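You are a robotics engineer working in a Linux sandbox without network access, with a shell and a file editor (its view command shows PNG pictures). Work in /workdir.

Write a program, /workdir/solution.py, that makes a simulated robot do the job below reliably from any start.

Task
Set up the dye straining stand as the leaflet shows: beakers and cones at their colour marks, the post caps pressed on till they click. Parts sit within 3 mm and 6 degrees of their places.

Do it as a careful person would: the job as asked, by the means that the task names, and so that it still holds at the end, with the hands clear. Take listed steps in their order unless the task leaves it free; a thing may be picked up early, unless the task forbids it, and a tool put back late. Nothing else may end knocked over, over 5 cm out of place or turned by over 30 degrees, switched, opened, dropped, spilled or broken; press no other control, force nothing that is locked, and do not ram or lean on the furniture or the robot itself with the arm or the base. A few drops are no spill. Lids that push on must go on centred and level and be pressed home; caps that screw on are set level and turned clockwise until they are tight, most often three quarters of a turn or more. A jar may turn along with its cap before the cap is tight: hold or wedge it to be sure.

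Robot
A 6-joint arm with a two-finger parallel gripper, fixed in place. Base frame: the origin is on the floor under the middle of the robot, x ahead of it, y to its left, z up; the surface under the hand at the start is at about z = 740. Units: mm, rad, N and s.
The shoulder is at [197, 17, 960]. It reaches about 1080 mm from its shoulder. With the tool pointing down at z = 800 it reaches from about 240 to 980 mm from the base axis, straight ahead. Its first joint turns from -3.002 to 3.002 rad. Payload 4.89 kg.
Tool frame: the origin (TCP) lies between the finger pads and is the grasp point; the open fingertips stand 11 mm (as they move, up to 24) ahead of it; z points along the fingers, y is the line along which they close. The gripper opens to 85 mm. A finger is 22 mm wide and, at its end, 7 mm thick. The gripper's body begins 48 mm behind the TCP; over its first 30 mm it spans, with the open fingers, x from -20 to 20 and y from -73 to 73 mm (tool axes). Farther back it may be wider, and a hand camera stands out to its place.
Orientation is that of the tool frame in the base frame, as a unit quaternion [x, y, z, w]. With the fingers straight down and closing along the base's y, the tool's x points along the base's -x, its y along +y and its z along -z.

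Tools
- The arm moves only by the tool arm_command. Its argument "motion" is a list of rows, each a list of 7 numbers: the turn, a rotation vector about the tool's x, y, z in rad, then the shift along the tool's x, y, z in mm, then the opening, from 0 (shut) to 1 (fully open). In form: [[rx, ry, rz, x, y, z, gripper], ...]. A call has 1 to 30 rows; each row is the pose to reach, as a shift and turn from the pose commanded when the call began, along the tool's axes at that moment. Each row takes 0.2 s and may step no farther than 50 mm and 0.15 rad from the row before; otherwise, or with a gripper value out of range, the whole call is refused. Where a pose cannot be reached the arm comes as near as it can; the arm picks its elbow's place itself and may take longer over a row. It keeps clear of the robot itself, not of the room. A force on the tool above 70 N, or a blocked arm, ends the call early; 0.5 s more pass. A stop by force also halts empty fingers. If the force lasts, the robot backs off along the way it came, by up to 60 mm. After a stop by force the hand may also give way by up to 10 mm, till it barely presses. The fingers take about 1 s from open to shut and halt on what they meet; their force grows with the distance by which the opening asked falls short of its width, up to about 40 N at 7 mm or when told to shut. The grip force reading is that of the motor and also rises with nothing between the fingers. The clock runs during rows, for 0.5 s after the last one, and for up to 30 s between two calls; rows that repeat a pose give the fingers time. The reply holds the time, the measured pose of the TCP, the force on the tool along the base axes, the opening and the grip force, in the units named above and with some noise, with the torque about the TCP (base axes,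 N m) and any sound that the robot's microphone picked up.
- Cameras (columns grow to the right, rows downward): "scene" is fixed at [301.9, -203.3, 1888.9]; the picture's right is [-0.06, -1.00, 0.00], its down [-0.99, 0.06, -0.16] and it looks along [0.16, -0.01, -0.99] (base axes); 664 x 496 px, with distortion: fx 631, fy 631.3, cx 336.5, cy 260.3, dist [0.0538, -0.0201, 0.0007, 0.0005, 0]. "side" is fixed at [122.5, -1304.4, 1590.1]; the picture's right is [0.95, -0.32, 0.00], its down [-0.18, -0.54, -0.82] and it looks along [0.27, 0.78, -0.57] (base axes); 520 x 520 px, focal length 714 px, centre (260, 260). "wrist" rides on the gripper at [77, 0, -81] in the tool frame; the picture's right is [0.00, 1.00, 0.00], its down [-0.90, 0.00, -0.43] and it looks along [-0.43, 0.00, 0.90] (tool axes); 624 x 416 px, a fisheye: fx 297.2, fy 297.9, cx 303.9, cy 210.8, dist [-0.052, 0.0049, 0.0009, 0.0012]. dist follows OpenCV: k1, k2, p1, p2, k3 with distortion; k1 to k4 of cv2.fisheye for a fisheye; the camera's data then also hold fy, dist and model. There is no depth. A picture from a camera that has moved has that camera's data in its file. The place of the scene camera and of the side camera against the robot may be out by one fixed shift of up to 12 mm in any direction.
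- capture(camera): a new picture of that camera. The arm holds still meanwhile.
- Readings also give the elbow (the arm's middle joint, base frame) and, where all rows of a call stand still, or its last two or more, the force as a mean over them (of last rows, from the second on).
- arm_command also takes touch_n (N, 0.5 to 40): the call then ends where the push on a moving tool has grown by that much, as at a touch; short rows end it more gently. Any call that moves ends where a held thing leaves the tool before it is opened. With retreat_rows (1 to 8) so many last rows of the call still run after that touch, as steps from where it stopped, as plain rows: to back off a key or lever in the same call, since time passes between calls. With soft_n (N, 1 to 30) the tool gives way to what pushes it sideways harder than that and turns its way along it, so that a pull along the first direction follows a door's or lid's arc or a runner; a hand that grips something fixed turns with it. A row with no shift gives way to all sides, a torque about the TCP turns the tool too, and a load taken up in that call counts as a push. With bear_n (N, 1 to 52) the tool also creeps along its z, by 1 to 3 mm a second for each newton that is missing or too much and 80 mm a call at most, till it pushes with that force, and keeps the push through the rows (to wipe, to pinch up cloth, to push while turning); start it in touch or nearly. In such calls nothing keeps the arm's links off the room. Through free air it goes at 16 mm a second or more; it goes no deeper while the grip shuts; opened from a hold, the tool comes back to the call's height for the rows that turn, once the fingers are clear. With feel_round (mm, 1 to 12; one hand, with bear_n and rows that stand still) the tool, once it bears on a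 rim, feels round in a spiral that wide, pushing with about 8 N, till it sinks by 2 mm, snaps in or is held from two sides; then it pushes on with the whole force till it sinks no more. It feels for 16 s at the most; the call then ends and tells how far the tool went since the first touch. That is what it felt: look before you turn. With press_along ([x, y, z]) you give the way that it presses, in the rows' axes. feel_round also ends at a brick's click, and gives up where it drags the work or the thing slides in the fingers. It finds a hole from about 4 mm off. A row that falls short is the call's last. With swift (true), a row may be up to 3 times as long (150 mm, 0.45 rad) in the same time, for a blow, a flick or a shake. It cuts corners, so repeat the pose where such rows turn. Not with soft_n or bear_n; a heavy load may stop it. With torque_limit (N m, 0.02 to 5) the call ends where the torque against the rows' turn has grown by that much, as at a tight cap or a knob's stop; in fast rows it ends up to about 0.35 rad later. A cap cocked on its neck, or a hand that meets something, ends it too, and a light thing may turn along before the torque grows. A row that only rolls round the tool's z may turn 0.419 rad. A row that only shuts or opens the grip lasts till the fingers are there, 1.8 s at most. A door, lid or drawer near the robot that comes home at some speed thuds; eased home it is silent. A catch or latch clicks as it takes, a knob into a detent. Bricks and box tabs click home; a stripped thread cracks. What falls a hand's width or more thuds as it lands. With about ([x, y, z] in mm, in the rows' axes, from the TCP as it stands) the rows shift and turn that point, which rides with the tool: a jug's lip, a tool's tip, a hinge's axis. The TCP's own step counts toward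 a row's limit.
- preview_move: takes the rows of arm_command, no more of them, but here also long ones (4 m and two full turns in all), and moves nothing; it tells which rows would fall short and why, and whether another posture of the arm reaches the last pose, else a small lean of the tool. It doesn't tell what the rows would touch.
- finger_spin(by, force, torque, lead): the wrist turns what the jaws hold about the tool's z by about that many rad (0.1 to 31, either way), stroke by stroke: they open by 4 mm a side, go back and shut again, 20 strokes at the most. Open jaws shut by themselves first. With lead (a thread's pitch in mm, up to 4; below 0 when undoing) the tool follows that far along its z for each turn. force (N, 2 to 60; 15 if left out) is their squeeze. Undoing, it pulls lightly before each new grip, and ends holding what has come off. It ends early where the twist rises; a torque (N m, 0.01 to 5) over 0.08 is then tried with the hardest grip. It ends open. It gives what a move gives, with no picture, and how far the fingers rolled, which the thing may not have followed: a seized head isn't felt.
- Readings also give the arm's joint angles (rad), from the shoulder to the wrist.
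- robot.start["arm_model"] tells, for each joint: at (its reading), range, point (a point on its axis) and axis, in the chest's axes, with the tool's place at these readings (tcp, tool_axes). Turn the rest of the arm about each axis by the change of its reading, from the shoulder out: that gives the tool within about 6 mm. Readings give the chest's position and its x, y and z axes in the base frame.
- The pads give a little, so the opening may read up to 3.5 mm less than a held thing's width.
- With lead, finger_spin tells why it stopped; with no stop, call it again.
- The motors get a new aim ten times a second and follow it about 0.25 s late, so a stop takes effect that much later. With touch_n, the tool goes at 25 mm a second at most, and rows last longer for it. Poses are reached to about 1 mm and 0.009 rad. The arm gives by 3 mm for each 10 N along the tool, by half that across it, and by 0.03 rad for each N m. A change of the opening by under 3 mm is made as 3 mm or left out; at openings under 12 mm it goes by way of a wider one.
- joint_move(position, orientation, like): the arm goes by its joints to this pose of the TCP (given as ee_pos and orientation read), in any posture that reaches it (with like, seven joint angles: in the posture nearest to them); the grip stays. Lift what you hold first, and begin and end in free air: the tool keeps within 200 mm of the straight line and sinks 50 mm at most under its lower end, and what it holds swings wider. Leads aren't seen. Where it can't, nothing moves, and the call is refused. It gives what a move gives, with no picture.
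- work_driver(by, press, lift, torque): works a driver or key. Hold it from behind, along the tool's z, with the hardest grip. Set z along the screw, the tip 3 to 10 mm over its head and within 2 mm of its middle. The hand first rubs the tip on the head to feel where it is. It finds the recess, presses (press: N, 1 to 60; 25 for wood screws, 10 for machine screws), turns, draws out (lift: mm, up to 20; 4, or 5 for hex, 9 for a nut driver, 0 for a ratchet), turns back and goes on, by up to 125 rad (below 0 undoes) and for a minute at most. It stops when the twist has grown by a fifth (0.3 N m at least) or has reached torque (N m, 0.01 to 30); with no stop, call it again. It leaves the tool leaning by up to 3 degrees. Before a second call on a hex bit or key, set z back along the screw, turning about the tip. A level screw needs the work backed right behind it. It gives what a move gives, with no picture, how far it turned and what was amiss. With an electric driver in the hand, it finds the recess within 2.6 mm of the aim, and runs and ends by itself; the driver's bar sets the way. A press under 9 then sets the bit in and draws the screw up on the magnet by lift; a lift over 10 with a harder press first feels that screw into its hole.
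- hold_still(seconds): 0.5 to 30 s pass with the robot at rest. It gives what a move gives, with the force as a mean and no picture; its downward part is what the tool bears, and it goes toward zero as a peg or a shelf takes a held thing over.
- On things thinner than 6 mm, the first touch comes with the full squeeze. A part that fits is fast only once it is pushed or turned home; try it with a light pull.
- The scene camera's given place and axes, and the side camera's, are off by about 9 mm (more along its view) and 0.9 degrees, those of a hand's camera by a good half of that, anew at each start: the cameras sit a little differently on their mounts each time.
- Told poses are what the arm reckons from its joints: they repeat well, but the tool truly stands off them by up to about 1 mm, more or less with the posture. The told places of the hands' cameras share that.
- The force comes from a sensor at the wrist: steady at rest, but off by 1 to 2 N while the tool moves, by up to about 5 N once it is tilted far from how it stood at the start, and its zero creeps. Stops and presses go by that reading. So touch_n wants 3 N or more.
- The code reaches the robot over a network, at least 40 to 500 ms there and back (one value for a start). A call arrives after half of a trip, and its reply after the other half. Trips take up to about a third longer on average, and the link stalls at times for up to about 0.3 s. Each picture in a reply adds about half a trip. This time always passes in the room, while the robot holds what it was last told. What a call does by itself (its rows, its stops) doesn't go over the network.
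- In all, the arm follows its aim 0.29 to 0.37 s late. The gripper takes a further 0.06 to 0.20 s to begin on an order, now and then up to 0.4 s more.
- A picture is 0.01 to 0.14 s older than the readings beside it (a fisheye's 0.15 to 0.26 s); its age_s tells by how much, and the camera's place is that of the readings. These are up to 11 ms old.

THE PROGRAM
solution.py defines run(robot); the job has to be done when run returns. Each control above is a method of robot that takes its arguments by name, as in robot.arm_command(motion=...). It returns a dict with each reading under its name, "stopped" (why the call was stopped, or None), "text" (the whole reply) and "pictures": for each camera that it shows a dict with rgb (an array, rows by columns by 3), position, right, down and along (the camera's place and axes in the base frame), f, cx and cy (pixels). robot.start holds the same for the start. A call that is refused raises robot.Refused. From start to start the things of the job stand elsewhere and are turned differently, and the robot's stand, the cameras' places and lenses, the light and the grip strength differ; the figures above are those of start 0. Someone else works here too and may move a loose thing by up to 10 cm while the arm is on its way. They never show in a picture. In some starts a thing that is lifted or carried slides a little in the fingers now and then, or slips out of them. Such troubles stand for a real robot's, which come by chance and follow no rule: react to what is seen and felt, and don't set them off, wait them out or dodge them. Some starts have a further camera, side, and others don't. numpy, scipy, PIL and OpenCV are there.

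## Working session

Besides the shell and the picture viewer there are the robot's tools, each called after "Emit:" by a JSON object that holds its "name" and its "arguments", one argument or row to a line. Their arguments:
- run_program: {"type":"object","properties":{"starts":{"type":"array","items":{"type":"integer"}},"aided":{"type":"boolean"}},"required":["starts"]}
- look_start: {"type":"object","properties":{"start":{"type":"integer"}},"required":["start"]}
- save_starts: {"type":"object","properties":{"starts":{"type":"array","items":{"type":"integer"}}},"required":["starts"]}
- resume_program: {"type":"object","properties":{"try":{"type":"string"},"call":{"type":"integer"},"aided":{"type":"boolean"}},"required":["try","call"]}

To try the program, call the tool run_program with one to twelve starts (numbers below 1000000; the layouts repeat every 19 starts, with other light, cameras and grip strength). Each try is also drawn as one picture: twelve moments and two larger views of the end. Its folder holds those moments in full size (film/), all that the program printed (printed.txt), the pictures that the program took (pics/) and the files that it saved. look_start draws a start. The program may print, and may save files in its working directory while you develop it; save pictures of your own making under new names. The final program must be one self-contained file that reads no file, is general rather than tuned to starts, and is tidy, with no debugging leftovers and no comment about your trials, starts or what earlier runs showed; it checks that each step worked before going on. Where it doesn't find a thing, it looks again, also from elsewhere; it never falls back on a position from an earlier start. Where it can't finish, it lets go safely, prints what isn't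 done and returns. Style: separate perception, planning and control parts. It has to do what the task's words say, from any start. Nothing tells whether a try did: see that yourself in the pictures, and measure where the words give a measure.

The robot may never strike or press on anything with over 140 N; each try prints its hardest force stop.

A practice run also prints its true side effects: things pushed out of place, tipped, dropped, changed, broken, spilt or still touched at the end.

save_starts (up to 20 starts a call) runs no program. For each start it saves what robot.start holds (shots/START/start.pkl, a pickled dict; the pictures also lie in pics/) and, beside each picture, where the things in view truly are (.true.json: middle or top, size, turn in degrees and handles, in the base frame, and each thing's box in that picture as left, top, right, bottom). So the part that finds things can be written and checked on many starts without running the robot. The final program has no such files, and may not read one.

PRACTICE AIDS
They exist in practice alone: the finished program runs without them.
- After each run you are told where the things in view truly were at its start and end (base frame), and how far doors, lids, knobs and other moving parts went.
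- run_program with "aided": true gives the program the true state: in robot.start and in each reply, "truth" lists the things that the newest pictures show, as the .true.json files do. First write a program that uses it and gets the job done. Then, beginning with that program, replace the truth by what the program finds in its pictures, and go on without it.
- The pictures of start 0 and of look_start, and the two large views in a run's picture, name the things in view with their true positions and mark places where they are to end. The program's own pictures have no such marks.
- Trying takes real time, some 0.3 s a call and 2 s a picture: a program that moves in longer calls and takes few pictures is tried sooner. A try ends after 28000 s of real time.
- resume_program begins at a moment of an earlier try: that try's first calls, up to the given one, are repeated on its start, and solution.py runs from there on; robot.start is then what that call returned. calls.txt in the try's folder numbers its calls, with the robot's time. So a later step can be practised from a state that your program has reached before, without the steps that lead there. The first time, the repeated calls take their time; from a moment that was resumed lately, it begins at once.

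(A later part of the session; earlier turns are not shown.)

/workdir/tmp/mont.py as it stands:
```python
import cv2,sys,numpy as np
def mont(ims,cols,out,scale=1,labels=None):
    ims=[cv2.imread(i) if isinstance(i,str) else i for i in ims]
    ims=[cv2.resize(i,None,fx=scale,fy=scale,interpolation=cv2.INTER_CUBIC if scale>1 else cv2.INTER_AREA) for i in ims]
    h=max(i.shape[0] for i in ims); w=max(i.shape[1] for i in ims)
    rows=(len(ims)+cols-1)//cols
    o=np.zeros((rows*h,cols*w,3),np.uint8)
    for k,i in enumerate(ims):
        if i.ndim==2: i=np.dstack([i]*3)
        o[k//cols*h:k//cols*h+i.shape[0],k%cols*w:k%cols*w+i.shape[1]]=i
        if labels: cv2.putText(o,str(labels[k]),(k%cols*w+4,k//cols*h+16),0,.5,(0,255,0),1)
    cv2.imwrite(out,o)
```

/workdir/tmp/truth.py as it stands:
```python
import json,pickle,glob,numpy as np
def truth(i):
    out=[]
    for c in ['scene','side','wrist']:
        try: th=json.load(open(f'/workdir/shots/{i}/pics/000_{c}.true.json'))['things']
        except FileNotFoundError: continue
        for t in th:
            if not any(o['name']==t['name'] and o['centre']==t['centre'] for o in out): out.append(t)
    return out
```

```bash
cd /workdir && cat src/g_plan.py src/h_arm.py
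```

```text
# ======================================================================================
# Planning
# ======================================================================================

FULL_OPENING = 85.0
STEEPEST = 58.0                 # degrees that the tool may lean
DEAREST, NO_WAY = 90.0, np.inf  # the highest cost of a plan worth trying, and that of one that can't be


@dataclass
class Hold:
    """How a shape is taken."""
    width: float            # between the pads
    height: float           # of the grip on the shape
    depth: float            # how far the tips reach past that
    steepest: float = 33    # the most that the tool may lean as it seats the part
    soft: bool = False      # whether it gives in the grip


HOLDS = {PLATE: Hold(58, 6, 3.5), BRIDGE: Hold(58, 6, 3.5), POST: Hold(22, 86, 10), SIEVE: Hold(56.2, 16.5, 4.5),
         CAP: Hold(22, 8.5, 5.5, steepest=15), PESTLE: Hold(17.6, 78, 9),
         **{shape: Hold(48, 44, 10) for shape in BEAKERS.values()},
         **{shape: Hold(56.2, 61, 5.5, soft=True) for shape in CONES.values()}}


@dataclass
class Plan:
    """A part's way from where it is to a goal, in one grip."""
    grip: np.ndarray      # the tool's pose on the part
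    start: np.ndarray     # the part's pose now
    goal: np.ndarray      # its pose when it is let go
    opening: float        # of the fingers as they come and go


class Kinematics:
    """The arm's joints, as the robot describes them."""

    def __init__(self, start):
        model = {key: np.array(value, float) for key, value in start["arm_model"].items()}
        chest = pose(start["chest position"], np.array(start["chest axes"]).T)
        self.live = np.ptp(model["range"], axis=1) > 0
        self.home, self.limits = model["at"][self.live], model["range"][self.live]
        self.points, self.axes = apply(chest, model["point"][self.live]), unit(model["axis"][self.live]) @ chest[:3, :3].T
        self.tool = chest @ pose(model["tcp"], Rotation.from_matrix(model["tool_axes"].T).as_matrix())

    def chain(self, joints):
        """The joints' places and axes, and the tool's pose."""
        frame, points, axes = np.eye(4), [], []
        for point, axis, change in zip(self.points, self.axes, joints - self.home):
            points.append(apply(frame, point))
            axes.append(frame[:3, :3] @ axis)
            frame = frame @ nudged(np.eye(4), np.append(0 * Z, change * axis), point)
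        return np.array(points), np.array(axes), frame @ self.tool

    def solve(self, target):
        """The joint angles for a pose in the arm's usual posture, well within its limits; or None."""
        joints = self.home.copy()
        joints[0] += np.radians(heading(target[:3, 3] - self.points[0]) - heading(self.tool[:3, 3] - self.points[0]))
        joints[5] += joints[0] - self.home[0] + np.radians(heading(self.tool[:3, 1]) - heading(target[:3, 1]))
        for _ in range(30):
            points, axes, tool = self.chain(joints)
            error = np.append((target - tool)[:3, 3] / 300, rotation_vector(target @ inverse(tool)))
            if np.linalg.norm(error) < 2e-3:
                joints[5] = (joints[5] + np.pi) % (2 * np.pi) - np.pi
                spare = np.minimum(joints - self.limits[:, 0], self.limits[:, 1] - joints)
                return joints if (spare > (0.1, 0.1, 0.06, 0.1, 0.1, 0.17)).all() and joints[2] > 0.25 else None
            rates = np.vstack([np.cross(axes, tool[:3, 3] - points).T / 300, axes.T])
            change = rates.T @ np.linalg.solve(rates @ rates.T + 1e-3 * np.eye(6), error)
            joints += change / max(1, np.abs(change).max() / 0.5)
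            joints[:5] = np.clip(joints[:5], *self.limits[:5].T)
        return None

    def links(self, joints):
        """Points along the forearm and the wrist."""
        points = self.chain(joints)[0][2:]
        return np.linspace(points[:-1], points[1:], 6).reshape(-1, 3)


class Hand:
    """The room that the hand takes at some openings."""

    def __init__(self, *openings):
        boxes = HAND_BODY + [box for opening in openings for box in finger_boxes(opening)]
        self.middles, self.halves = (np.array(part, np.float32) for part in zip(*boxes))
        self.outline = (self.middles[:, None] + self.halves[:, None] * BOX_OUTLINE).reshape(-1, 3)

    def gap(self, tool, points):
        """The least distance to the points, if it is under 25 mm."""
        points = apply(inverse(tool), points).astype(np.float32)
        least = 25.0
        for middle, half in zip(self.middles, self.halves):
            close = points[np.abs(points[:, 2] - middle[2]) < half[2] + least]
            if len(close):
                least = min(least, box_distance(close, middle, half).min())
        return least


WHOLE_HAND = Hand(20, FULL_OPENING)


def pointing_down(x, y, z, yaw=0.0, pitch=0.0):
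    return shift(x, y, z) @ turn(Z, yaw) @ turn(Y, 180 + pitch)


def lean(tool):
    """How far the fingers point off straight down, for one pose or many."""
    return np.degrees(np.arccos(np.clip(-tool[..., 2, 2], -1, 1)))


def backed_off(tool, body):
    """The pose back along the tool's axis where the fingers are well above the body."""
    tip = apply(tool, fingertip(20) * Z)[2]
    return tool @ shift(z=-max(body.top + 28 - tip, 55) / max(-tool[2, 2], 0.75))


def spun_poses(body):
    """The poses in which the body looks the same; for a round one, 24 with some y axes level."""
    at, count = body.pose, body.shape.symmetry or 24
    if not body.shape.symmetry:
        slope = at[2, :2] if 3 < angle(body.axis, Z) < 177 else at[0, :2]
        at = at @ turn(Z, heading(slope))
    return [at @ turn(Z, 360 * k / count) for k in range(count)]


class Planner:
    """Chooses grips and ways that the arm can reach and that keep the hand off everything else."""

    def __init__(self, kinematics, scene, allowed):
        """Allowed asks the robot whether a pose keeps the arm clear of its own body."""
        self.kinematics, self.scene, self.allowed = kinematics, scene, allowed

    def off_ground(self, tools, hand):
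        """At which of the poses the hand keeps above the mat and the table."""
        points = hand.outline @ tools[:, :3, :3].transpose(0, 2, 1) + tools[:, None, :3, 3]
        return (points[..., 2] - self.scene.ground(points, margin=4)).min(axis=1) > 1.2

    def leaflet_cost(self, points):
        """The leaflet leans back behind the mat, and the hand had better stay in front of it."""
        if self.scene.mat is None:
            return 0.0
        along, behind = self.scene.behind_mat(points)
        height = points[:, 2] - self.scene.table
        return 0.5 * np.max((behind - 0.4 * height) * (along < LEAFLET_HALF) * (height < 260), initial=0)

    def cost(self, tool, body, hand, others, bound=NO_WAY):
        """What speaks against the hand coming to this pose on the body and leaving it again."""
        cost = 0.25 * lean(tool) + self.leaflet_cost(apply(tool, hand.outline))
        if cost >= bound:
            return NO_WAY
        near = [other for other in others if other.near(tool[:3, 3], 190)]
        points = np.concatenate([other.skin for other in near] + [np.zeros((1, 3))])
        back = backed_off(tool, body)
        gap = hand.gap(shift(z=9) @ tool, points)
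        cost += 0.25 * max(0.0, 11 - gap) ** 2
        if cost >= bound or gap < 1.5 or hand.gap(tool, points) < 1.0 or hand.gap(tool, body.skin) < -1.5:
            return NO_WAY
        if lean(tool) > 5 and min(hand.gap(between(tool, back, share), points) for share in (0.3, 0.6, 1)) < 3:
            return NO_WAY
        postures = [self.kinematics.solve(at) for at in (tool, back, shift(z=85) @ tool)]
        if any(joints is None for joints in postures) or np.ptp(postures, axis=0)[5] > 1:
            return NO_WAY
        links = self.kinematics.links(postures[0])
        if min([links[:, 2].min() - self.scene.level] + [other.distance(links).min() for other in others]) < 72:
            return NO_WAY
        elbows = np.array(postures)[:, 2]
        cost += 0.3 * abs(postures[0][5]) + 12 * max(0.0, 0.6 - elbows.min())
        if cost < bound and elbows.max() > 2.4 and not self.allowed(back, tool @ shift(z=6)):
            return NO_WAY
        return cost

    @staticmethod
    def grips(shape):
        """The tool's poses on a shape, each with the fingers' opening and a price for departing from the plain grip."""
        hold, out = HOLDS[shape], []
        tilts = np.arange(-30, 31, 6) if shape.flat else np.arange(-174, 181, 6)
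        eases = np.arange(0, hold.depth + 0.6, 1.5)[:5]
        for tilt, ease, along in product(tilts, eases, (0, 37, -37) if shape.flat else (0,)):
            for side in (0, 2, -2, 4, -4, 6, -6) if abs(np.sin(np.radians(tilt))) > 0.4 else (0,):
                tip = hold.depth - ease - fingertip(hold.width)
                grip = shift(along, 0, hold.height) @ turn(Y, 180 + tilt) @ shift(side, 0, tip)
                price = 1.5 * ease + 0.3 * abs(side) + 0.12 * abs(along)
                out += [(price + 2 * (7 - gap), grip, hold.width + 2 * gap) for gap in (7, 3.5)]
        return out

    def transfer(self, name, goals, steepest, shunned):
        """The best plan that takes a part to one of the goal poses, or None. Shunned tool poses have failed before."""
        body, others = self.scene.bodies[name], self.scene.others(name)
        starts, goals = np.array(spun_poses(body)), np.array(goals)

        def usable(poses, grip, hand, limit):
            tools = poses @ grip
            keep = (lean(tools) <= limit) & (np.abs(tools[:, 2, 1]) < 0.36)
            return poses[keep][self.off_ground(tools[keep], hand)]

        def best_of(poses, grip, hand, bound):
            best = (bound, None)
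            for at in poses:
                tool = at @ grip
                doubt = 8.0 * sum(np.less(apart(tool, failed), (25, 25)).all() for failed in shunned)
                cost = doubt + self.cost(tool, body.at(at), hand, others, best[0] - doubt)
                best = (cost, at) if cost < best[0] else best
            return best

        options = [(price, lean(starts @ grip).min(), lean(goals @ grip).min(), grip, opening)
                   for price, grip, opening in self.grips(body.shape)]
        hands = {opening: Hand(opening, HOLDS[body.shape].width) for opening in {option[4] for option in options}}
        best, plan = DEAREST, None
        for price, first, second, grip, opening in sorted(options, key=lambda o: o[0] + 0.25 * (o[1] + o[2])):
            if price + 0.25 * (first + second) >= best - 1.5:
                break
            if first > STEEPEST or second > steepest:
                continue
            hand = hands[opening]
            firsts, seconds = usable(starts, grip, hand, STEEPEST), usable(goals, grip, hand, steepest)
            if len(firsts) and len(seconds):
                taking, start = best_of(firsts, grip, hand, best - price - 0.25 * second)
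                if start is not None:
                    leaving, goal = best_of(seconds, grip, hand, best - price - taking)
                    if goal is not None:
                        best, plan = price + taking + leaving, Plan(grip, start, goal, opening)
        return plan

    def free_spots(self, name):
        """Places on the mat with room around them, the best first."""
        body, frame = self.scene.bodies[name], (self.scene.mat or self.scene.base).pose
        grid = np.array([(x, y, 0) for x in range(-360, 361, 30) for y in range(-100, 101, 25)], float)
        spots = apply(frame, grid) * (1, 1, 0) + self.scene.level * Z
        room = np.min([other.distance(spots + 10 * Z) for other in self.scene.others(name)], axis=0)
        reach = np.linalg.norm(spots[:, :2] - self.kinematics.points[0, :2], axis=1)
        merit = np.minimum(room, 150) - 0.03 * np.linalg.norm(spots - body.middle, axis=1) - 0.3 * np.abs(reach - 520)
        chosen = []
        for k in np.argsort(-merit):
            if room[k] > body.shape.radius + 25 and all(np.linalg.norm(spots[k] - spot) > 80 for spot in chosen):
                chosen.append(spots[k])
        return chosen[:3]

    def regrip(self, name, shunned):
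        """A plan that sets a part down where it can be taken better: upright, or else on its side."""
        body = self.scene.bodies[name]
        rests = [] if body.shape.hanging else [resting(body.shape, 0, 12 if body.shape.symmetry else 24)]
        if angle(body.axis, Z) > 120:
            rests.append(resting(body.shape, body.shape.lying, 12, (0, 180)))
        for poses, spot in product(rests, self.free_spots(name)):
            plan = self.transfer(name, [pose(spot) @ at for at in poses], STEEPEST, shunned)
            if plan:
                return plan
        return None

    @property
    def front(self):
        """The level direction across the stand that points to the robot's side of it."""
        across = unit(self.scene.base.pose[:3, 1] * (1, 1, 0))
        return across * np.sign(across @ (self.kinematics.points[0] - self.scene.base.middle))

    def round_the_stand(self, start, target):
        """The corners of a way that passes in front of the stand, if the straight way runs far over it."""
        frame = self.scene.base.pose
        ends = apply(inverse(frame), [start[:3, 3], target[:3, 3]]) * (1, 1, 0)
        over = (np.abs(np.linspace(*ends, 50)[:, :2]) < BASE_HALF).all(axis=1)
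        if over.mean() * np.linalg.norm(ends[1] - ends[0]) < 100:
            return []
        front = np.sign(self.front @ frame[:3, 1])
        end, lane = BASE_HALF + 45

        def to_lane(along, across, _):
            if front * across > lane - 15:
                return []
            if abs(along) < end and front * across > -BASE_HALF[1]:
                return [(along, front * lane, 0)]
            beside = np.sign(along) * end
            return [(beside, across, 0)] * int(abs(along) < end) + [(beside, front * lane, 0)]

        return [apply(frame, corner)[:2] for corner in to_lane(*ends[0]) + to_lane(*ends[1])[::-1]]

    def safe_height(self, tool, held):
        """The tool's height at which the hand and what it holds pass over everything near."""
        outline = np.concatenate([WHOLE_HAND.outline] + ([held.skin[::7]] if held else []))
        reach = 190 + (held.shape.radius if held else 0)
        tops = [body.top for body in self.scene.others() if body.near(np.append(tool[:2, 3], body.middle[2]), reach)]
        return max(tops + [self.scene.level + 60]) + (32 if held else 22) - (outline @ tool[2, :3]).min()

    def route(self, start, joints, target, held=None, corners=()):
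        """Poses that lead up, across at a safe height and down to the target."""
        goal = self.kinematics.solve(target)
        turning = apart(start, target)[1] if goal is None else np.degrees(np.abs(goal - joints).max())
        track = np.array([start[:2, 3], *corners, target[:2, 3]])
        gone = np.append(0, np.cumsum(np.linalg.norm(np.diff(track, axis=0), axis=1) + 1e-6))
        count = int(max(gone[-1] / 40, turning / 15)) + 1
        way = []
        for share in np.linspace(0, 1, count + 1):
            at = between(start, target, share)
            if goal is not None and 0 < share < 1:
                at[:3, :3] = self.kinematics.chain(joints + share * (goal - joints))[2][:3, :3]
            at[:2, 3] = [np.interp(share * gone[-1], gone, values) for values in track.T]
            at[2, 3] = self.safe_height(at, held)
            way.append(at)
        heights = np.maximum([at[2, 3] for at in way], min(start[2, 3], target[2, 3]))
        for k, at in enumerate(way):
            at[2, 3] = max(heights - 25 * np.abs(np.arange(count + 1) - k))
        way[0][2, 3], way[-1][2, 3] = max(way[0][2, 3], start[2, 3]), max(way[-1][2, 3], target[2, 3])
        return way + [target]


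# ======================================================================================
# Control: the arm
# ======================================================================================

GIVE = 0.36     # mm for each newton along the tool


class Arm:
    """Moves the tool to poses in the base frame and keeps the last readings."""

    def __init__(self, robot):
        self.robot, self.reading = robot, robot.start
        self.mount = NOMINAL_MOUNT
        self.bias = np.zeros(3)
        self.aim = self.measured
        self.grip = min(self.opening, FULL_OPENING)
        self.heard = ""

    @property
    def measured(self):
        axes = Rotation.from_quat(self.reading["orientation"]).as_matrix()
        return pose(np.array(self.reading["ee_pos"]) + self.bias, axes)

    @property
    def opening(self):
        return self.reading["opening"]

    @property
    def force(self):
        return np.array(self.reading["force"])

    @property
    def joints(self):
        return np.array(self.reading["joint angles"])

    def rows_to(self, targets, step):
        rows, last = [], self.aim
        for target in targets:
            distance, turning = apart(last, target)
            count = int(max(distance / step, turning / 7.5)) + 1
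            rows += [between(last, target, (k + 1) / count) for k in range(count)]
            last = target
        return rows

    def motion(self, poses):
        changes = [inverse(self.aim) @ at for at in poses]
        return [[*map(float, rotation_vector(c)), *map(float, c[:3, 3]), self.grip / FULL_OPENING] for c in changes]

    def could_follow(self, poses):
        return "fall short" not in self.robot.preview_move(motion=self.motion(poses[-30:]))["text"]

    def send(self, poses, **options):
        self.reading = self.robot.arm_command(motion=self.motion(poses), **options)
        self.heard += self.reading["text"]
        distance, turning = apart(self.measured, poses[-1])
        arrived = not self.reading["stopped"] and distance < 5 and turning < 2
        self.aim = poses[-1] if arrived else self.measured
        return arrived

    def move(self, *targets, step=42.0, **options):
        """Goes through the poses in straight lines. Tells whether it got to the last one."""
        rows = self.rows_to(targets, step)
        return all(self.send(rows[k:k + 30], **options) for k in range(0, len(rows), 30))

    def set_grip(self, opening):
        self.grip = float(np.clip(opening, 0, FULL_OPENING))
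        self.send([self.aim])

    def bear(self, force, rows, **options):
        """Pushes straight down with that force for some rows, then eases off where it got to."""
        self.send([self.aim] * rows, bear_n=force, press_along=[float(v) for v in -self.aim[2, :3]], **options)
        reached = self.measured
        self.aim = shift(z=-GIVE * max(self.force[2], 0)) @ reached
        self.move(reached, step=3)

    def look(self):
        """A picture from the hand at rest. The camera's told place is the finest reading of the tool's pose."""
        time.sleep(0.35)
        view = View(self.robot.capture(camera="wrist")["pictures"]["wrist"], self.mount, self.opening)
        self.bias = view.tool[:3, 3] - self.reading["ee_pos"]
        self.aim = view.tool
        return view
```

```bash
cd /workdir && cat src/i_job.py && cat tmp/devtail.py && cat tmp/lib.py tmp/ed.py
```

```text
# ======================================================================================
# Control: the job
# ======================================================================================

TABLE_HEIGHT = 740.0    # as the robot's description gives it, roughly
TRIES = 4


class Setback(Exception):
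    """A step went wrong in a way that a fresh try may mend."""


class Job:
    """Works through the leaflet, looking before and after each step."""

    def __init__(self, robot):
        self.arm, self.kinematics = Arm(robot), Kinematics(robot.start)
        self.scene = self.planner = None
        self.stages = leaflet(COLOURS)
        self.held = None        # the part in the fingers, in the tool's frame
        self.held_view = None   # the last view in which it was measured
        self.origin = None      # the plan by which it was taken
        self.shunned = []       # tool poses at which a grip has failed

    @property
    def steps(self):
        return [step for stage in self.stages for step in stage]

    # Moving and looking

    def carried(self, tool):
        return [self.held.at(tool @ self.held.pose)] if self.held else []

    def gripping(self):
        hold = HOLDS[self.held.shape]
        return -(5.8 if hold.soft else 3.5) < self.arm.opening - hold.width < 2.5

    def move(self, *targets, **options):
        """Moves the arm, and notices if the held part is lost on the way."""
        arrived = self.arm.move(*targets, **options)
        if self.held and not self.gripping():
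            fallen, self.held = self.carried(self.arm.measured)[0], None
            self.scene.add(fallen)
            raise Setback(f"the {fallen.shape.name} slipped out of the fingers")
        return arrived

    def way_to(self, target):
        """A way for the tool. A part is not carried over the stand if the arm can take it round."""
        arm, planner = self.arm, self.planner
        if np.less(apart(arm.aim, target), (15, 12)).all():
            return [target]
        joints = arm.joints[self.kinematics.live]
        if self.held and (corners := planner.round_the_stand(arm.aim, target)):
            way = planner.route(arm.aim, joints, target, self.held, corners)
            if arm.could_follow(way):
                return way
        return planner.route(arm.aim, joints, target, self.held)

    def allowed(self, first, last):
        return self.arm.could_follow(self.way_to(first) + [last])

    def travel(self, target):
        return self.move(*self.way_to(target))

    def look_from(self, place, height, yaw=0.0, pitch=5.0):
        """A view from above a place, or from as near to there as the arm reaches."""
        inward = unit((self.scene.base.middle - place) * (1, 1, 0))
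        for k in range(8):
            target = pointing_down(*(place + 30 * k * inward)[:2], self.scene.level + height, yaw, pitch)
            if self.kinematics.solve(target) is not None:
                self.travel(target)
                break
        return self.arm.look()

    # Taking stock

    def find_stand(self):
        """Finds the base, and learns from several views of it how the camera sits on the hand."""
        arm, level = self.arm, TABLE_HEIGHT + MAT_HEIGHT
        height = level + 320
        arm.grip = FULL_OPENING
        arm.move(shift(z=max(height - arm.aim[2, 3], 0)) @ arm.aim)
        for bearing, reach in product((-33, 0, -60, 30), (530, 680, 400)):
            arm.move(pointing_down(*apply(turn(Z, bearing), reach * X)[:2], height))
            views = [arm.look()]
            base = find_base(views[0], level)
            if base:
                break
        else:
            raise Setback("the stand's base was not found")
        self.scene = Scene(base)
        self.planner = Planner(self.kinematics, self.scene, self.allowed)
        for yaw, pitch in ((0, -18), (0, 25), (80, 0), (-90, 0)):
            target = pointing_down(*base.middle[:2], self.scene.level + 190, yaw, pitch)
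            if self.kinematics.solve(target) is not None:
                self.travel(target)
                views.append(arm.look())
        arm.mount, base = calibrate(base, views)
        colours = read_marks(base, views)
        self.stages = leaflet(colours)
        base = Body(make_base([CUES[colour] for colour in colours]), base.pose)
        arm.mount, base = calibrate(base, views)
        self.scene = self.planner.scene = Scene(base)
        return views[0]

    def survey(self, overview):
        """Looks along the table till every part has been seen."""
        scene = self.scene
        for forward, sideways, yaw in ((-45, (-390, -195, 0, 195, 390), 0), (60, (480, 290, 90, -90, -290, -480), -25),
                                       (-130, (-480, -290, -90, 90, 290, 480), 25)):
            views = [self.look_from(scene.base.middle + (forward, y, 0), 260, yaw) for y in sideways]
            if scene.mat is None and overview:
                scene.find_mat([overview] + views)
            if not scene.add_parts(self.steps, views):
                return

    def seek(self, name):
        """Looks for a loose part from several sides, then all over the table."""
        body, views = self.scene.bodies[name], []
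        self.arm.grip = FULL_OPENING
        for offset, yaw in (((0, 0, 0), 0), ((0, 90, 0), -50), ((0, -90, 0), 50), ((90, 0, 0), 0), ((-110, 0, 0), 0)):
            views.append(self.look_from(body.middle + offset, 240, yaw))
            if len(views) > 1 and self.scene.locate(name, views[-3:]):
                return
        del self.scene.bodies[name]
        self.survey(None)

    # Picking up

    def choose(self, step):
        """A loose part for the step and a plan for it: straight to its seat if that can be."""
        scene = self.scene
        if not scene.loose(step.shape):
            self.survey(None)
        names = sorted(scene.loose(step.shape), key=lambda name: (angle(scene.bodies[name].axis, Z) > 30, np.linalg.norm(
            scene.bodies[name].middle - scene.base.middle)))
        goals = spun_poses(Body(step.shape, scene.seat(step)))
        for name in names:
            if plan := self.planner.transfer(name, goals, HOLDS[step.shape].steepest, self.shunned):
                return name, plan, True
        for name in names:
            if plan := self.planner.regrip(name, self.shunned):
                return name, plan, False
        if names:
            self.seek(names[0])
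        raise Setback(f"no {step.shape.name} was found that the hand can take")

    def approach(self, name, plan):
        """Stops above the part and measures it. Tells whether the plan still holds."""
        scene, body = self.scene, self.scene.bodies[name]
        self.arm.grip = FULL_OPENING
        if not self.travel(backed_off(plan.start @ plan.grip, body)):
            self.shunned.append(plan.start @ plan.grip)
            raise Setback(f"the arm did not get to the {body.shape.name}")
        view = self.arm.look()
        scene.review(view)
        if not scene.locate(name, [view]):
            self.seek(name)
            return False
        body = scene.bodies[name]
        start = like_pose(body, plan.start)
        distance, turning = apart(start, plan.start)
        plan.start, hand = start, Hand(plan.opening, HOLDS[body.shape].width)
        cost = self.planner.cost(start @ plan.grip, body, hand, scene.others(name))
        return distance < 12 and turning < 8 and cost < DEAREST

    def grasp(self, name, plan):
        arm, body = self.arm, self.scene.bodies[name]
        tool = plan.start @ plan.grip
        back = backed_off(tool, body)
        arm.grip = plan.opening
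        arm.move(*[back] * 4)
        if arm.move(tool, step=5, touch_n=4) or apart(arm.aim, tool)[0] < 2.5:
            sunk = apply(inverse(tool), arm.measured[:3, 3])[2]
            arm.set_grip(HOLDS[body.shape].width - 8)
            self.held, self.held_view, self.origin = body.at(shift(z=-sunk) @ inverse(plan.grip)), None, plan
            if self.gripping():
                del self.scene.bodies[name]
                self.watch_held()
                return
            self.held = None
            arm.set_grip(plan.opening)
        self.shunned.append(tool)
        arm.move(back, step=15)
        raise Setback(f"the fingers did not close on the {body.shape.name}")

    # Setting down

    def watch_held(self):
        """A view in which the held part has been measured anew."""
        view, hold = self.arm.look(), HOLDS[self.held.shape]
        squash = min(self.arm.opening / hold.width, 1) if hold.soft else 1
        sighting = fit_held(self.carried(view.tool)[0], view, self.scene.others(), squash, self.held_view)
        if sighting.support > 0.4:
            self.held = self.held.at(inverse(view.tool) @ sighting.body.pose)
        if sighting.support > 0.4 or not self.held_view:
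            self.held_view = view
        return view

    def holding_at(self, at, rise=0.0):
        """The tool's pose that puts the held part at a pose, or that far above it."""
        return shift(z=rise) @ at @ inverse(self.held.pose)

    def let_go(self, opening):
        """Opens the fingers and backs away. Returns the name of the part, which is loose again."""
        arm, body = self.arm, self.carried(self.arm.measured)[0]
        self.held = None
        arm.set_grip(opening)
        arm.move(backed_off(arm.aim, body), step=14)
        return self.scene.add(body)

    def set_down(self, goal, opening):
        """Sets the held part on the mat, softly."""
        self.move(shift(z=40) @ self.arm.aim, step=14)
        self.travel(self.holding_at(goal, 35))
        self.watch_held()
        if self.move(self.holding_at(goal, 30), self.holding_at(goal, 8), step=5, touch_n=5):
            self.move(self.holding_at(goal, -4), step=1, touch_n=3)
        return self.let_go(opening)

    def hover(self, step, goal, rise):
        """Takes the held part to that height over the mouth of its seat: up first, then across, then down."""
        target = self.holding_at(goal, step.entry + rise)
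        climb = target[2, 3] - self.arm.aim[2, 3]
        corner = shift(z=climb) @ self.arm.aim if climb > 0 else shift(z=-climb) @ target
        if not self.move(corner, target, step=5, touch_n=6):
            raise Setback(f"the {step.name} could not be brought over its place")

    def line_up(self, step, goal, views):
        """Brings the held part just above its seat, going by pictures of both. Returns the seat."""
        scene = self.scene
        for _ in range(4):
            views[1:] = [self.watch_held()]
            held = self.carried(views[-1].tool)
            scene.fit_stand(views, held)
            for name in step.holders:
                if name in scene.seated:
                    scene.fit_seated(name, views, held)
            goal = like_pose(Body(step.shape, scene.seat(step)), goal)
            self.hover(step, goal, 7)
            if np.less(apart(self.arm.aim, views[-1].tool), (1.5, 0.6)).all():
                break
        return goal

    def carry(self, step, goal):
        """Takes the held part to the stand and looks at both. A flat part is held aside, or it would hide the stand."""
        self.move(shift(z=60) @ self.arm.aim, step=15)
        target = self.holding_at(goal, step.entry + 45)
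        if step.shape.flat:
            target = shift(*(60 * self.planner.front)) @ target
            target[2, 3] = self.planner.safe_height(target, self.held)
        if not self.travel(target):
            raise Setback(f"the {step.name} could not be carried to the stand")
        view = self.watch_held()
        self.scene.review(view, self.carried(view.tool))
        self.scene.fit_stand([view], self.carried(view.tool))
        return view

    def insert(self, step, goal):
        """Lowers the held part into its seat, and tries a little to each side where it comes to rest too high."""
        views = [self.carry(step, goal)]
        goal = like_pose(Body(step.shape, self.scene.seat(step)), goal)
        if apart(self.arm.aim, self.holding_at(goal, step.entry + 45))[0] > 15:
            self.travel(self.holding_at(goal, step.entry + 45))
        self.hover(step, goal, 7)
        for miss in (0 * X, X, -X, Y, -Y, 2 * X, -2 * X):
            goal = self.line_up(step, goal, views)
            aim = goal @ pose(1.2 * miss)
            if self.move(self.holding_at(aim, step.entry + 3), step=4, touch_n=5):
                self.move(self.holding_at(aim, -3), step=1.5, touch_n=5)
            if self.settled(step, goal):
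                return
            self.move(shift(z=step.entry + 7 - self.height_over(goal)) @ self.arm.aim, step=5)
        raise Setback(f"the {step.name} would not go into its place")

    def height_over(self, goal):
        return misfit(self.carried(self.arm.measured)[0], goal)[1]

    def settled(self, step, goal):
        """Whether the held part is down in its seat; a cap is pressed home for that."""
        self.watch_held()
        if step.shape is CAP:
            return self.height_over(goal) < 10 and self.press_cap()
        if 2 < self.height_over(goal) < step.entry - 1:
            self.arm.bear(9, 6, soft_n=2)
            self.watch_held()
        return self.height_over(goal) < 3

    def press_cap(self):
        """Presses the cap on, harder if need be. Tells whether it clicked."""
        arm, start = self.arm, self.arm.aim
        for force in (32, 44):
            arm.heard = ""
            arm.bear(force, 8)
            clicked = "snap" in arm.heard or "click" in arm.heard
            arm.move(shift(z=arm.aim[2, 3] - start[2, 3]) @ start, step=1)
            if clicked:
                return True
        return False

    def verify(self, step, name):
        """Checks by sight that the part is in its seat. A cap that has clicked is fast, and must not be pulled at."""
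        arm, scene, views = self.arm, self.scene, []
        arm.set_grip(FULL_OPENING)
        above = arm.aim
        for rise, aside in ((0, 0), (20, 35), (20, -35)):
            if views:
                arm.move(shift(z=rise) @ above @ shift(y=aside))
            views.append(arm.look())
            scene.fit_stand(views)
            if scene.sits(name, step, views) or step.shape is CAP:
                scene.count_in(name, step, views)
                return
        raise Setback(f"the {step.name} does not sit in its place")

    # The whole job

    def attempt(self, step):
        for _ in range(8):
            name, plan, final = self.choose(step)
            if self.approach(name, plan):
                self.grasp(name, plan)
                if final:
                    self.insert(step, plan.goal)
                    self.verify(step, self.let_go(plan.opening))
                    return
                self.set_down(plan.goal, plan.opening)
        raise Setback(f"the {step.name} could not be taken the right way up")

    def put_back(self):
        """Frees the hand of a part that could not be seated."""
        while self.held:
            try:
                self.set_down(self.origin.start, self.origin.opening)
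            except Setback as setback:
                print(f"Setback: {setback}.")

    def undone(self, steps):
        return [step for step in steps if self.scene is None or step.name not in self.scene.seated]

    def build(self):
        """Goes through the stages in their order. Tells whether all of them got done."""
        for stage in self.stages:
            for step in stage * TRIES:
                if self.undone([step]):
                    try:
                        self.attempt(step)
                    except Setback as setback:
                        print(f"Setback: {setback}.")
                        self.put_back()
            if self.undone(stage):
                return False
        return True

    def inspect(self):
        """Looks the whole stand over and strikes off the parts that have left their seats."""
        scene = self.scene
        views = [self.look_from(apply(scene.base.pose, (x, 0, 0)), 270) for x in (-90, 90)]
        scene.fit_stand(views)
        for name in list(scene.seated):
            sighting = fit(scene.bodies[name], views, scene.others(name), (1, 1, 1), (0.5, 0.5, 1), (3, 2))
            if sighting.count > 40 and sighting.support < 0.2 and scene.bodies[name].shape is not CAP:
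                print(f"Setback: the {name} is no longer seen in its place.")
                del scene.bodies[name], scene.seated[name]

    def run(self):
        try:
            self.survey(self.find_stand())
            for _ in range(TRIES):
                if not self.undone(self.steps) or not self.build():
                    break
                self.inspect()
        except (Setback, self.arm.robot.Refused) as trouble:
            print(f"Gave up: {trouble}.")
            self.put_back()
        self.arm.move(shift(z=60) @ self.arm.aim)
        undone = ", ".join(step.name for step in self.undone(self.steps))
        print(f"Not done: {undone}." if undone else "The stand is set up.")


def run(robot):
    Job(robot).run()


# ---- development logging ----
import pickle, traceback, functools, os
np.set_printoptions(precision=2, suppress=True, linewidth=190)
class _D: views=[]; truth=None; calls=0; log=None; job=None; n=0; t0=time.time()
def dprint(*a):
    if _D.log is None: _D.log=open('dev.txt','w',buffering=1)
    print(*a,file=_D.log)
def _p(at): return '(%.1f %.1f %.1f | yaw %.1f tilt %.1f)'%(*at[:3,3],heading(at[:3,0]),angle(at[:3,2],Z))
def _wrap(cls,name,after=None,before=None):
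    f=getattr(cls,name)
    @functools.wraps(f)
    def g(*a,**k):
        b=before(*a,**k) if before else None
        r=f(*a,**k)
        if after: after(r,b,*a,**k)
        return r
    setattr(cls,name,g)
def _look(v,b,arm):
    j=_D.job; _D.n+=1; _D.views=_D.views[-1:]+[v]
    os.makedirs('v',exist_ok=True)
    d=dict(truth=_D.truth,rgb=cv2.imencode('.png',v.rgb)[1],tool=v.tool,mount=v.mount,opening=v.opening,focal=v.focal,centre=v.centre,bend=v.bend,
           bodies={n:(x.shape.name,x.pose) for n,x in j.scene.bodies.items()} if j.scene else {},held=(j.held.shape.name,j.held.pose) if j.held else None,mat=j.scene.mat.pose if j.scene and j.scene.mat else None)
    pickle.dump(d,open('v/%03d.pkl'%_D.n,'wb'))
    dprint('   look',_D.n,'t=%.0f'%arm.reading['time'],'aim-view',(b[:3,3]-v.tool[:3,3]),'%.2f'%apart(b,v.tool)[1])
_wrap(Arm,'look',_look,lambda arm:arm.aim.copy())
def _send(r,b,arm,poses,**o):
    txt=[l for l in arm.reading['text'].split('\n') if l.split(':')[0] not in ('time','ee_pos','orientation','force','moment','opening','grasp_force','joint angles','elbow',"joints allow a turn about the tool's z of",'chest position','chest axes')]
    txt=[l for l in txt if not l.startswith('mean force')]
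    if o or not r or txt:
        dprint('   send',len(poses),{k:v for k,v in o.items() if k!='press_along'},'ok' if r else 'NOT','short',poses[-1][:3,3]-arm.measured[:3,3],'F',arm.force,'op',arm.opening,' '.join(txt).replace('the force on the tool changed by as much as was asked; the commanded pose now lies on the row\'s line, as far along as the tool got','TOUCH')[:260])
_wrap(Arm,'send',_send)
def _step(j,s):
    dprint('STEP',s.name,'t=%.0f real=%.0f call=%d'%(j.arm.reading['time'],time.time()-_D.t0,_D.calls))
    pickle.dump(dict(bodies={n:(x.shape.name,x.pose) for n,x in j.scene.bodies.items()},seated=list(j.scene.seated),mat=j.scene.mat.pose,level=j.scene.level,mount=j.arm.mount,aim=j.arm.aim,bias=j.arm.bias,grip=j.arm.grip,reading={k:v for k,v in j.arm.reading.items() if k!='truth'},model=_D.model),open('state%d.pkl'%_D.calls,'wb'))
_wrap(Job,'attempt',before=_step)
def _insp(r,b,j):
    for n in j.scene.seated:
        s=fit(j.scene.bodies[n],_D.views[-2:],j.scene.others(n),(1,1,1),(.5,.5,1),(3,2)); dprint('  inspect',n,'%.2f'%s.support,s.count)
_wrap(Job,'inspect',_insp)
class _Robot:
    def __init__(s,r): s.r=r; s.start=dict(r.start); s.Refused=r.Refused
    def __getattr__(s,n):
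        def f(**k):
            _D.calls+=1; r=getattr(s.r,n)(**k)
            if n=='capture' and r.get('truth'):
                t=r['truth']; _D.truth=t['things'] if isinstance(t,dict) else t
            return r
        return f
def _resume(j,d):
    S={s.name:s for s in [RACK,make_base([CUES[c] for c in COLOURS]),POST,PLATE,BRIDGE,SIEVE,CAP,PESTLE,*BEAKERS.values(),*CONES.values()]}
    B={n:Body(S[s],p) for n,(s,p) in d['bodies'].items()}
    j.scene=sc=Scene(B['base']); sc.bodies=B; sc.mat=Body(MAT,d['mat']); sc.level=d['level']; sc.table=sc.level-MAT_HEIGHT
    sc.seated={s.name:s for st in j.stages for s in st if s.name in d['seated']}
    j.planner=Planner(j.kinematics,sc,j.allowed)
    for k in ('mount','aim','bias','grip','reading'): setattr(j.arm,k,d[k])
    sv=j.survey; j.find_stand=lambda:'resumed'; j.survey=lambda o=None:None if isinstance(o,str) else sv(o)
_wrap(Job,'choose',lambda r,b,j,s:dprint('  plan',r[0],'final' if r[2] else 'REGRIP',_p(r[1].start),'lean %.0f/%.0f yaw %.0f/%.0f open %.0f'%(lean(r[1].start@r[1].grip),lean(r[1].goal@r[1].grip),heading(-(r[1].start@r[1].grip)[:3,0]),heading(-(r[1].goal@r[1].grip)[:3,0]),r[1].opening)))
_wrap(Scene,'locate',lambda r,b,s,n,v,*a:dprint('  locate',n,r,_p(s.bodies[n].pose),'moved',s.bodies[n].middle-b,'sup %.2f'%fit(s.bodies[n],v,s.others(n),(.01,)*3,(.01,)*3,(2,)).support),lambda s,n,v,*a:s.bodies[n].middle)
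def _rev(r,b,s,*a):
    for n,x in b.items():
        if x is not s.bodies[n]: dprint('  REVIEW moved',n,s.bodies[n].middle-x.middle)
_wrap(Scene,'review',_rev,lambda s,*a:dict(s.bodies))
_wrap(Scene,'add_parts',lambda r,b,s,*a:dprint('  parts missing',[x.name for x in r],'mat',s.mat is not None,[(n,round(angle(x.axis,Z))) for n,x in s.bodies.items() if angle(x.axis,Z)>1]))
_wrap(Scene,'fit_stand',lambda r,b,s,*a:dprint('    stand',r,s.base.pose[:3,3]-b[:3,3],'%.2f'%apart(b,s.base.pose)[1]),lambda s,*a:s.base.pose)
_wrap(Scene,'fit_seated',lambda r,b,s,n,*a:dprint('    seated',n,s.bodies[n].pose[:3,3]-b[:3,3],'rel',apply(inverse(s.base.pose@s.seated[n].seat),s.bodies[n].pose[:3,3])),lambda s,n,*a:s.bodies[n].pose)
_wrap(Job,'grasp',lambda r,b,j,*a:dprint('  grasped op',j.arm.opening,'of',HOLDS[j.held.shape].width,'gf',j.arm.reading['grasp_force']))
_fit_held=fit_held
def fit_held(held,view,others,*a):
    r=_fit_held(held,view,others,*a); R=view.tool[:3,:3]
    dprint('    held sup %.2f n %d'%(r.support,r.count),'d',R.T@(r.body.middle-held.middle),'rot',np.degrees(R.T@rotation_vector(r.body.pose@inverse(held.pose))),'' if a[1] else 'FRESH')
    if _D.truth:
        t=min(_D.truth,key=lambda t:np.linalg.norm(t['centre']-r.body.middle))
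        dprint('    TRUE',t['name'],'in tool',apply(inverse(view.tool),t['centre']),'err',R.T@(r.body.middle-t['centre']),'tilt',t['tilt'],'est %.1f'%angle(r.body.axis,Z))
    return r
_steadiness=steadiness
def steadiness(*a):
    r=_steadiness(*a)
    if r<.6: dprint('    STEADINESS %.2f'%r)
    return r
_D.drop=None; _D.rng=None; _D.dropped=set()
def _carry(j,step,goal):
    cfg=eval(open('/workdir/drops.txt').read()) if os.path.exists('/workdir/drops.txt') else {}
    _D.rng=_D.rng or np.random.default_rng(int(abs(j.scene.base.pose[:3,3].sum())*1e4)%2**31)
    if step.name not in _D.dropped and _D.rng.random()<cfg.get(step.shape.name.split()[-1],0):
        far=np.linalg.norm((j.arm.aim-goal)[:2,3])
        _D.drop=4 if _D.rng.random()<.3 else 6+int(_D.rng.random()*(far/36+3))
    _D.dropped.add(step.name)
def _carried(*a): _D.drop=None
_wrap(Job,'carry',_carried,_carry)
_send0=Arm.send
def _dsend(arm,poses,**o):
    if _D.drop is None: return _send0(arm,poses,**o)
    if _D.drop>=len(poses): _D.drop-=len(poses); return _send0(arm,poses,**o)
    k,_D.drop=_D.drop,None; poses=poses[:k+2]; poses=poses+[poses[-1]]*2; m=arm.motion(poses)
    for row in m[k:]: row[6]=(arm.opening+12)/85
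    arm.reading=arm.robot.arm_command(motion=m[:30]); arm.aim=arm.measured
    dprint('INDUCED drop at',arm.aim[:3,3],'heard' in arm.reading['text']); return False
Arm.send=_dsend
_misfit=misfit
def misfit(body,seat):
    r=_misfit(body,seat); dprint('    misfit',np.array(r)); return r
_run=run
def run(robot):
    init=Job.__init__
    robot=_Robot(robot); state=None
    if robot.start.get('time',0)>1 or 'arm_model' not in robot.start or 'time' not in robot.start:
        state=pickle.load(open(open('/workdir/resume.txt').read().strip(),'rb')); robot.start.update(state['model']); robot.start.update(state['reading'])
    _D.model={k:robot.start[k] for k in ('arm_model','chest position','chest axes')}
    def patched(self,robot):
        init(self,robot); _D.job=self
        if state: _resume(self,state)
    Job.__init__=patched
    ex=Setback.__init__
    def sb(self,*a): dprint('SETBACK',*a); ex(self,*a)
    Setback.__init__=sb
    try: _run(robot)
    except Exception: dprint(traceback.format_exc()); raise
    finally: dprint('TRUTH',[(t['name'],t['foot_top_z']) for t in _D.truth or []]); dprint('END real=%.0f'%(time.time()-_D.t0),time.strftime('%X',time.gmtime(_D.t0)))
import sys,pickle,time,glob
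sys.path.insert(0,'/workdir/tmp')
src=''.join(open(f).read() for f in sorted(glob.glob('/workdir/src/*.py')))
open('/workdir/tmp/sol.py','w').write(src)
from sol import *
import sol
from mont import mont
from truth import truth
np.set_printoptions(precision=2,suppress=True,linewidth=170)
def draw(view,bodies,others=(),zoom=1,crop=None,reach=2):
    im=cv2.resize(view.rgb[:,:,::-1],None,fx=zoom,fy=zoom,interpolation=cv2.INTER_CUBIC)
    for b in bodies:
        t=Trace(b,view,[o for o in others if o is not b])
        if len(t.place)<4: continue
        place,across,scale,off,w=t.match(b.pose,reach)
        for p,o,ww in zip(view.project(place),off,w):
            good=ww/(1+o**4)>.4
            cv2.circle(im,tuple(np.round(((p+.5)*zoom-.5)*8).astype(int)),5,(0,255,0) if good else (0,0,255),-1,cv2.LINE_AA,3)
    if crop is not None:
        c=view.project(crop[0])*zoom; r=int(crop[1]*zoom)
        im=cv2.getRectSubPix(im,(2*r,2*r),tuple(map(float,c)))
    return im
SHAPES={s.name:s for s in [RACK,make_base([CUES[c] for c in COLOURS]),POST,PLATE,BRIDGE,SIEVE,CAP,PESTLE,*BEAKERS.values(),*CONES.values()]}
def rdir(r): return sorted(glob.glob(f'/workdir/runs/*{r}'))[-1]
def load(r,k):
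    d=pickle.load(open(f'{rdir(r)}/v/{k:03d}.pkl','rb'))
    cam=d['tool']@NOMINAL_MOUNT
    v=View(dict(position=cam[:3,3],right=cam[:3,0],down=cam[:3,1],along=cam[:3,2],f=d['focal'][0],fy=d['focal'][1],cx=d['centre'][0],cy=d['centre'][1],dist=d['bend'],model='fisheye',rgb=cv2.imdecode(d['rgb'],1)),d['mount'],d['opening'])
    B={n:Body(SHAPES[s],p) for n,(s,p) in d['bodies'].items()}
    H=Body(SHAPES[d['held'][0]],v.tool@d['held'][1]) if d['held'] else None
    v.mat=Body(MAT,d['mat']) if d['mat'] is not None else None
    return v,B,H
def scene_of(v,B):
    sc=Scene(B['base']); sc.bodies=dict(B); sc.mat=v.mat
    steps={s.name:s for st in leaflet(COLOURS) for s in st}
    sc.seated={n:steps[n] for n in B if n in steps}
    return sc
def state(r,call):
    d=pickle.load(open(f'{rdir(r)}/state{call}.pkl','rb'))
    B={n:Body(SHAPES[s],p) for n,(s,p) in d['bodies'].items()}
    sc=Scene(B['base']); sc.bodies=B; sc.mat=Body(MAT,d['mat']); sc.level=d['level']; sc.table=sc.level-MAT_HEIGHT
    steps={s.name:s for st in leaflet(COLOURS) for s in st}
    sc.seated={n:steps[n] for n in d['seated']}
    kin=Kinematics(d['model'])
    return sc,Planner(kin,sc,lambda a,b:True),steps,d
def P(at): return '(%.1f %.1f %.1f | yaw %.1f tilt %.1f)'%(*at[:3,3],heading(at[:3,0]),angle(at[:3,2],Z))
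def sub(path, old, new):
    s=open('/workdir/'+path).read(); assert s.count(old)==1,(path,old[:60],s.count(old)); open('/workdir/'+path,'w').write(s.replace(old,new))
def span(path, a, b, new):
    s=open('/workdir/'+path).read(); i=s.index(a); j=s.index(b,i) if b else len(s); open('/workdir/'+path,'w').write(s[:i]+new+s[j:])
```

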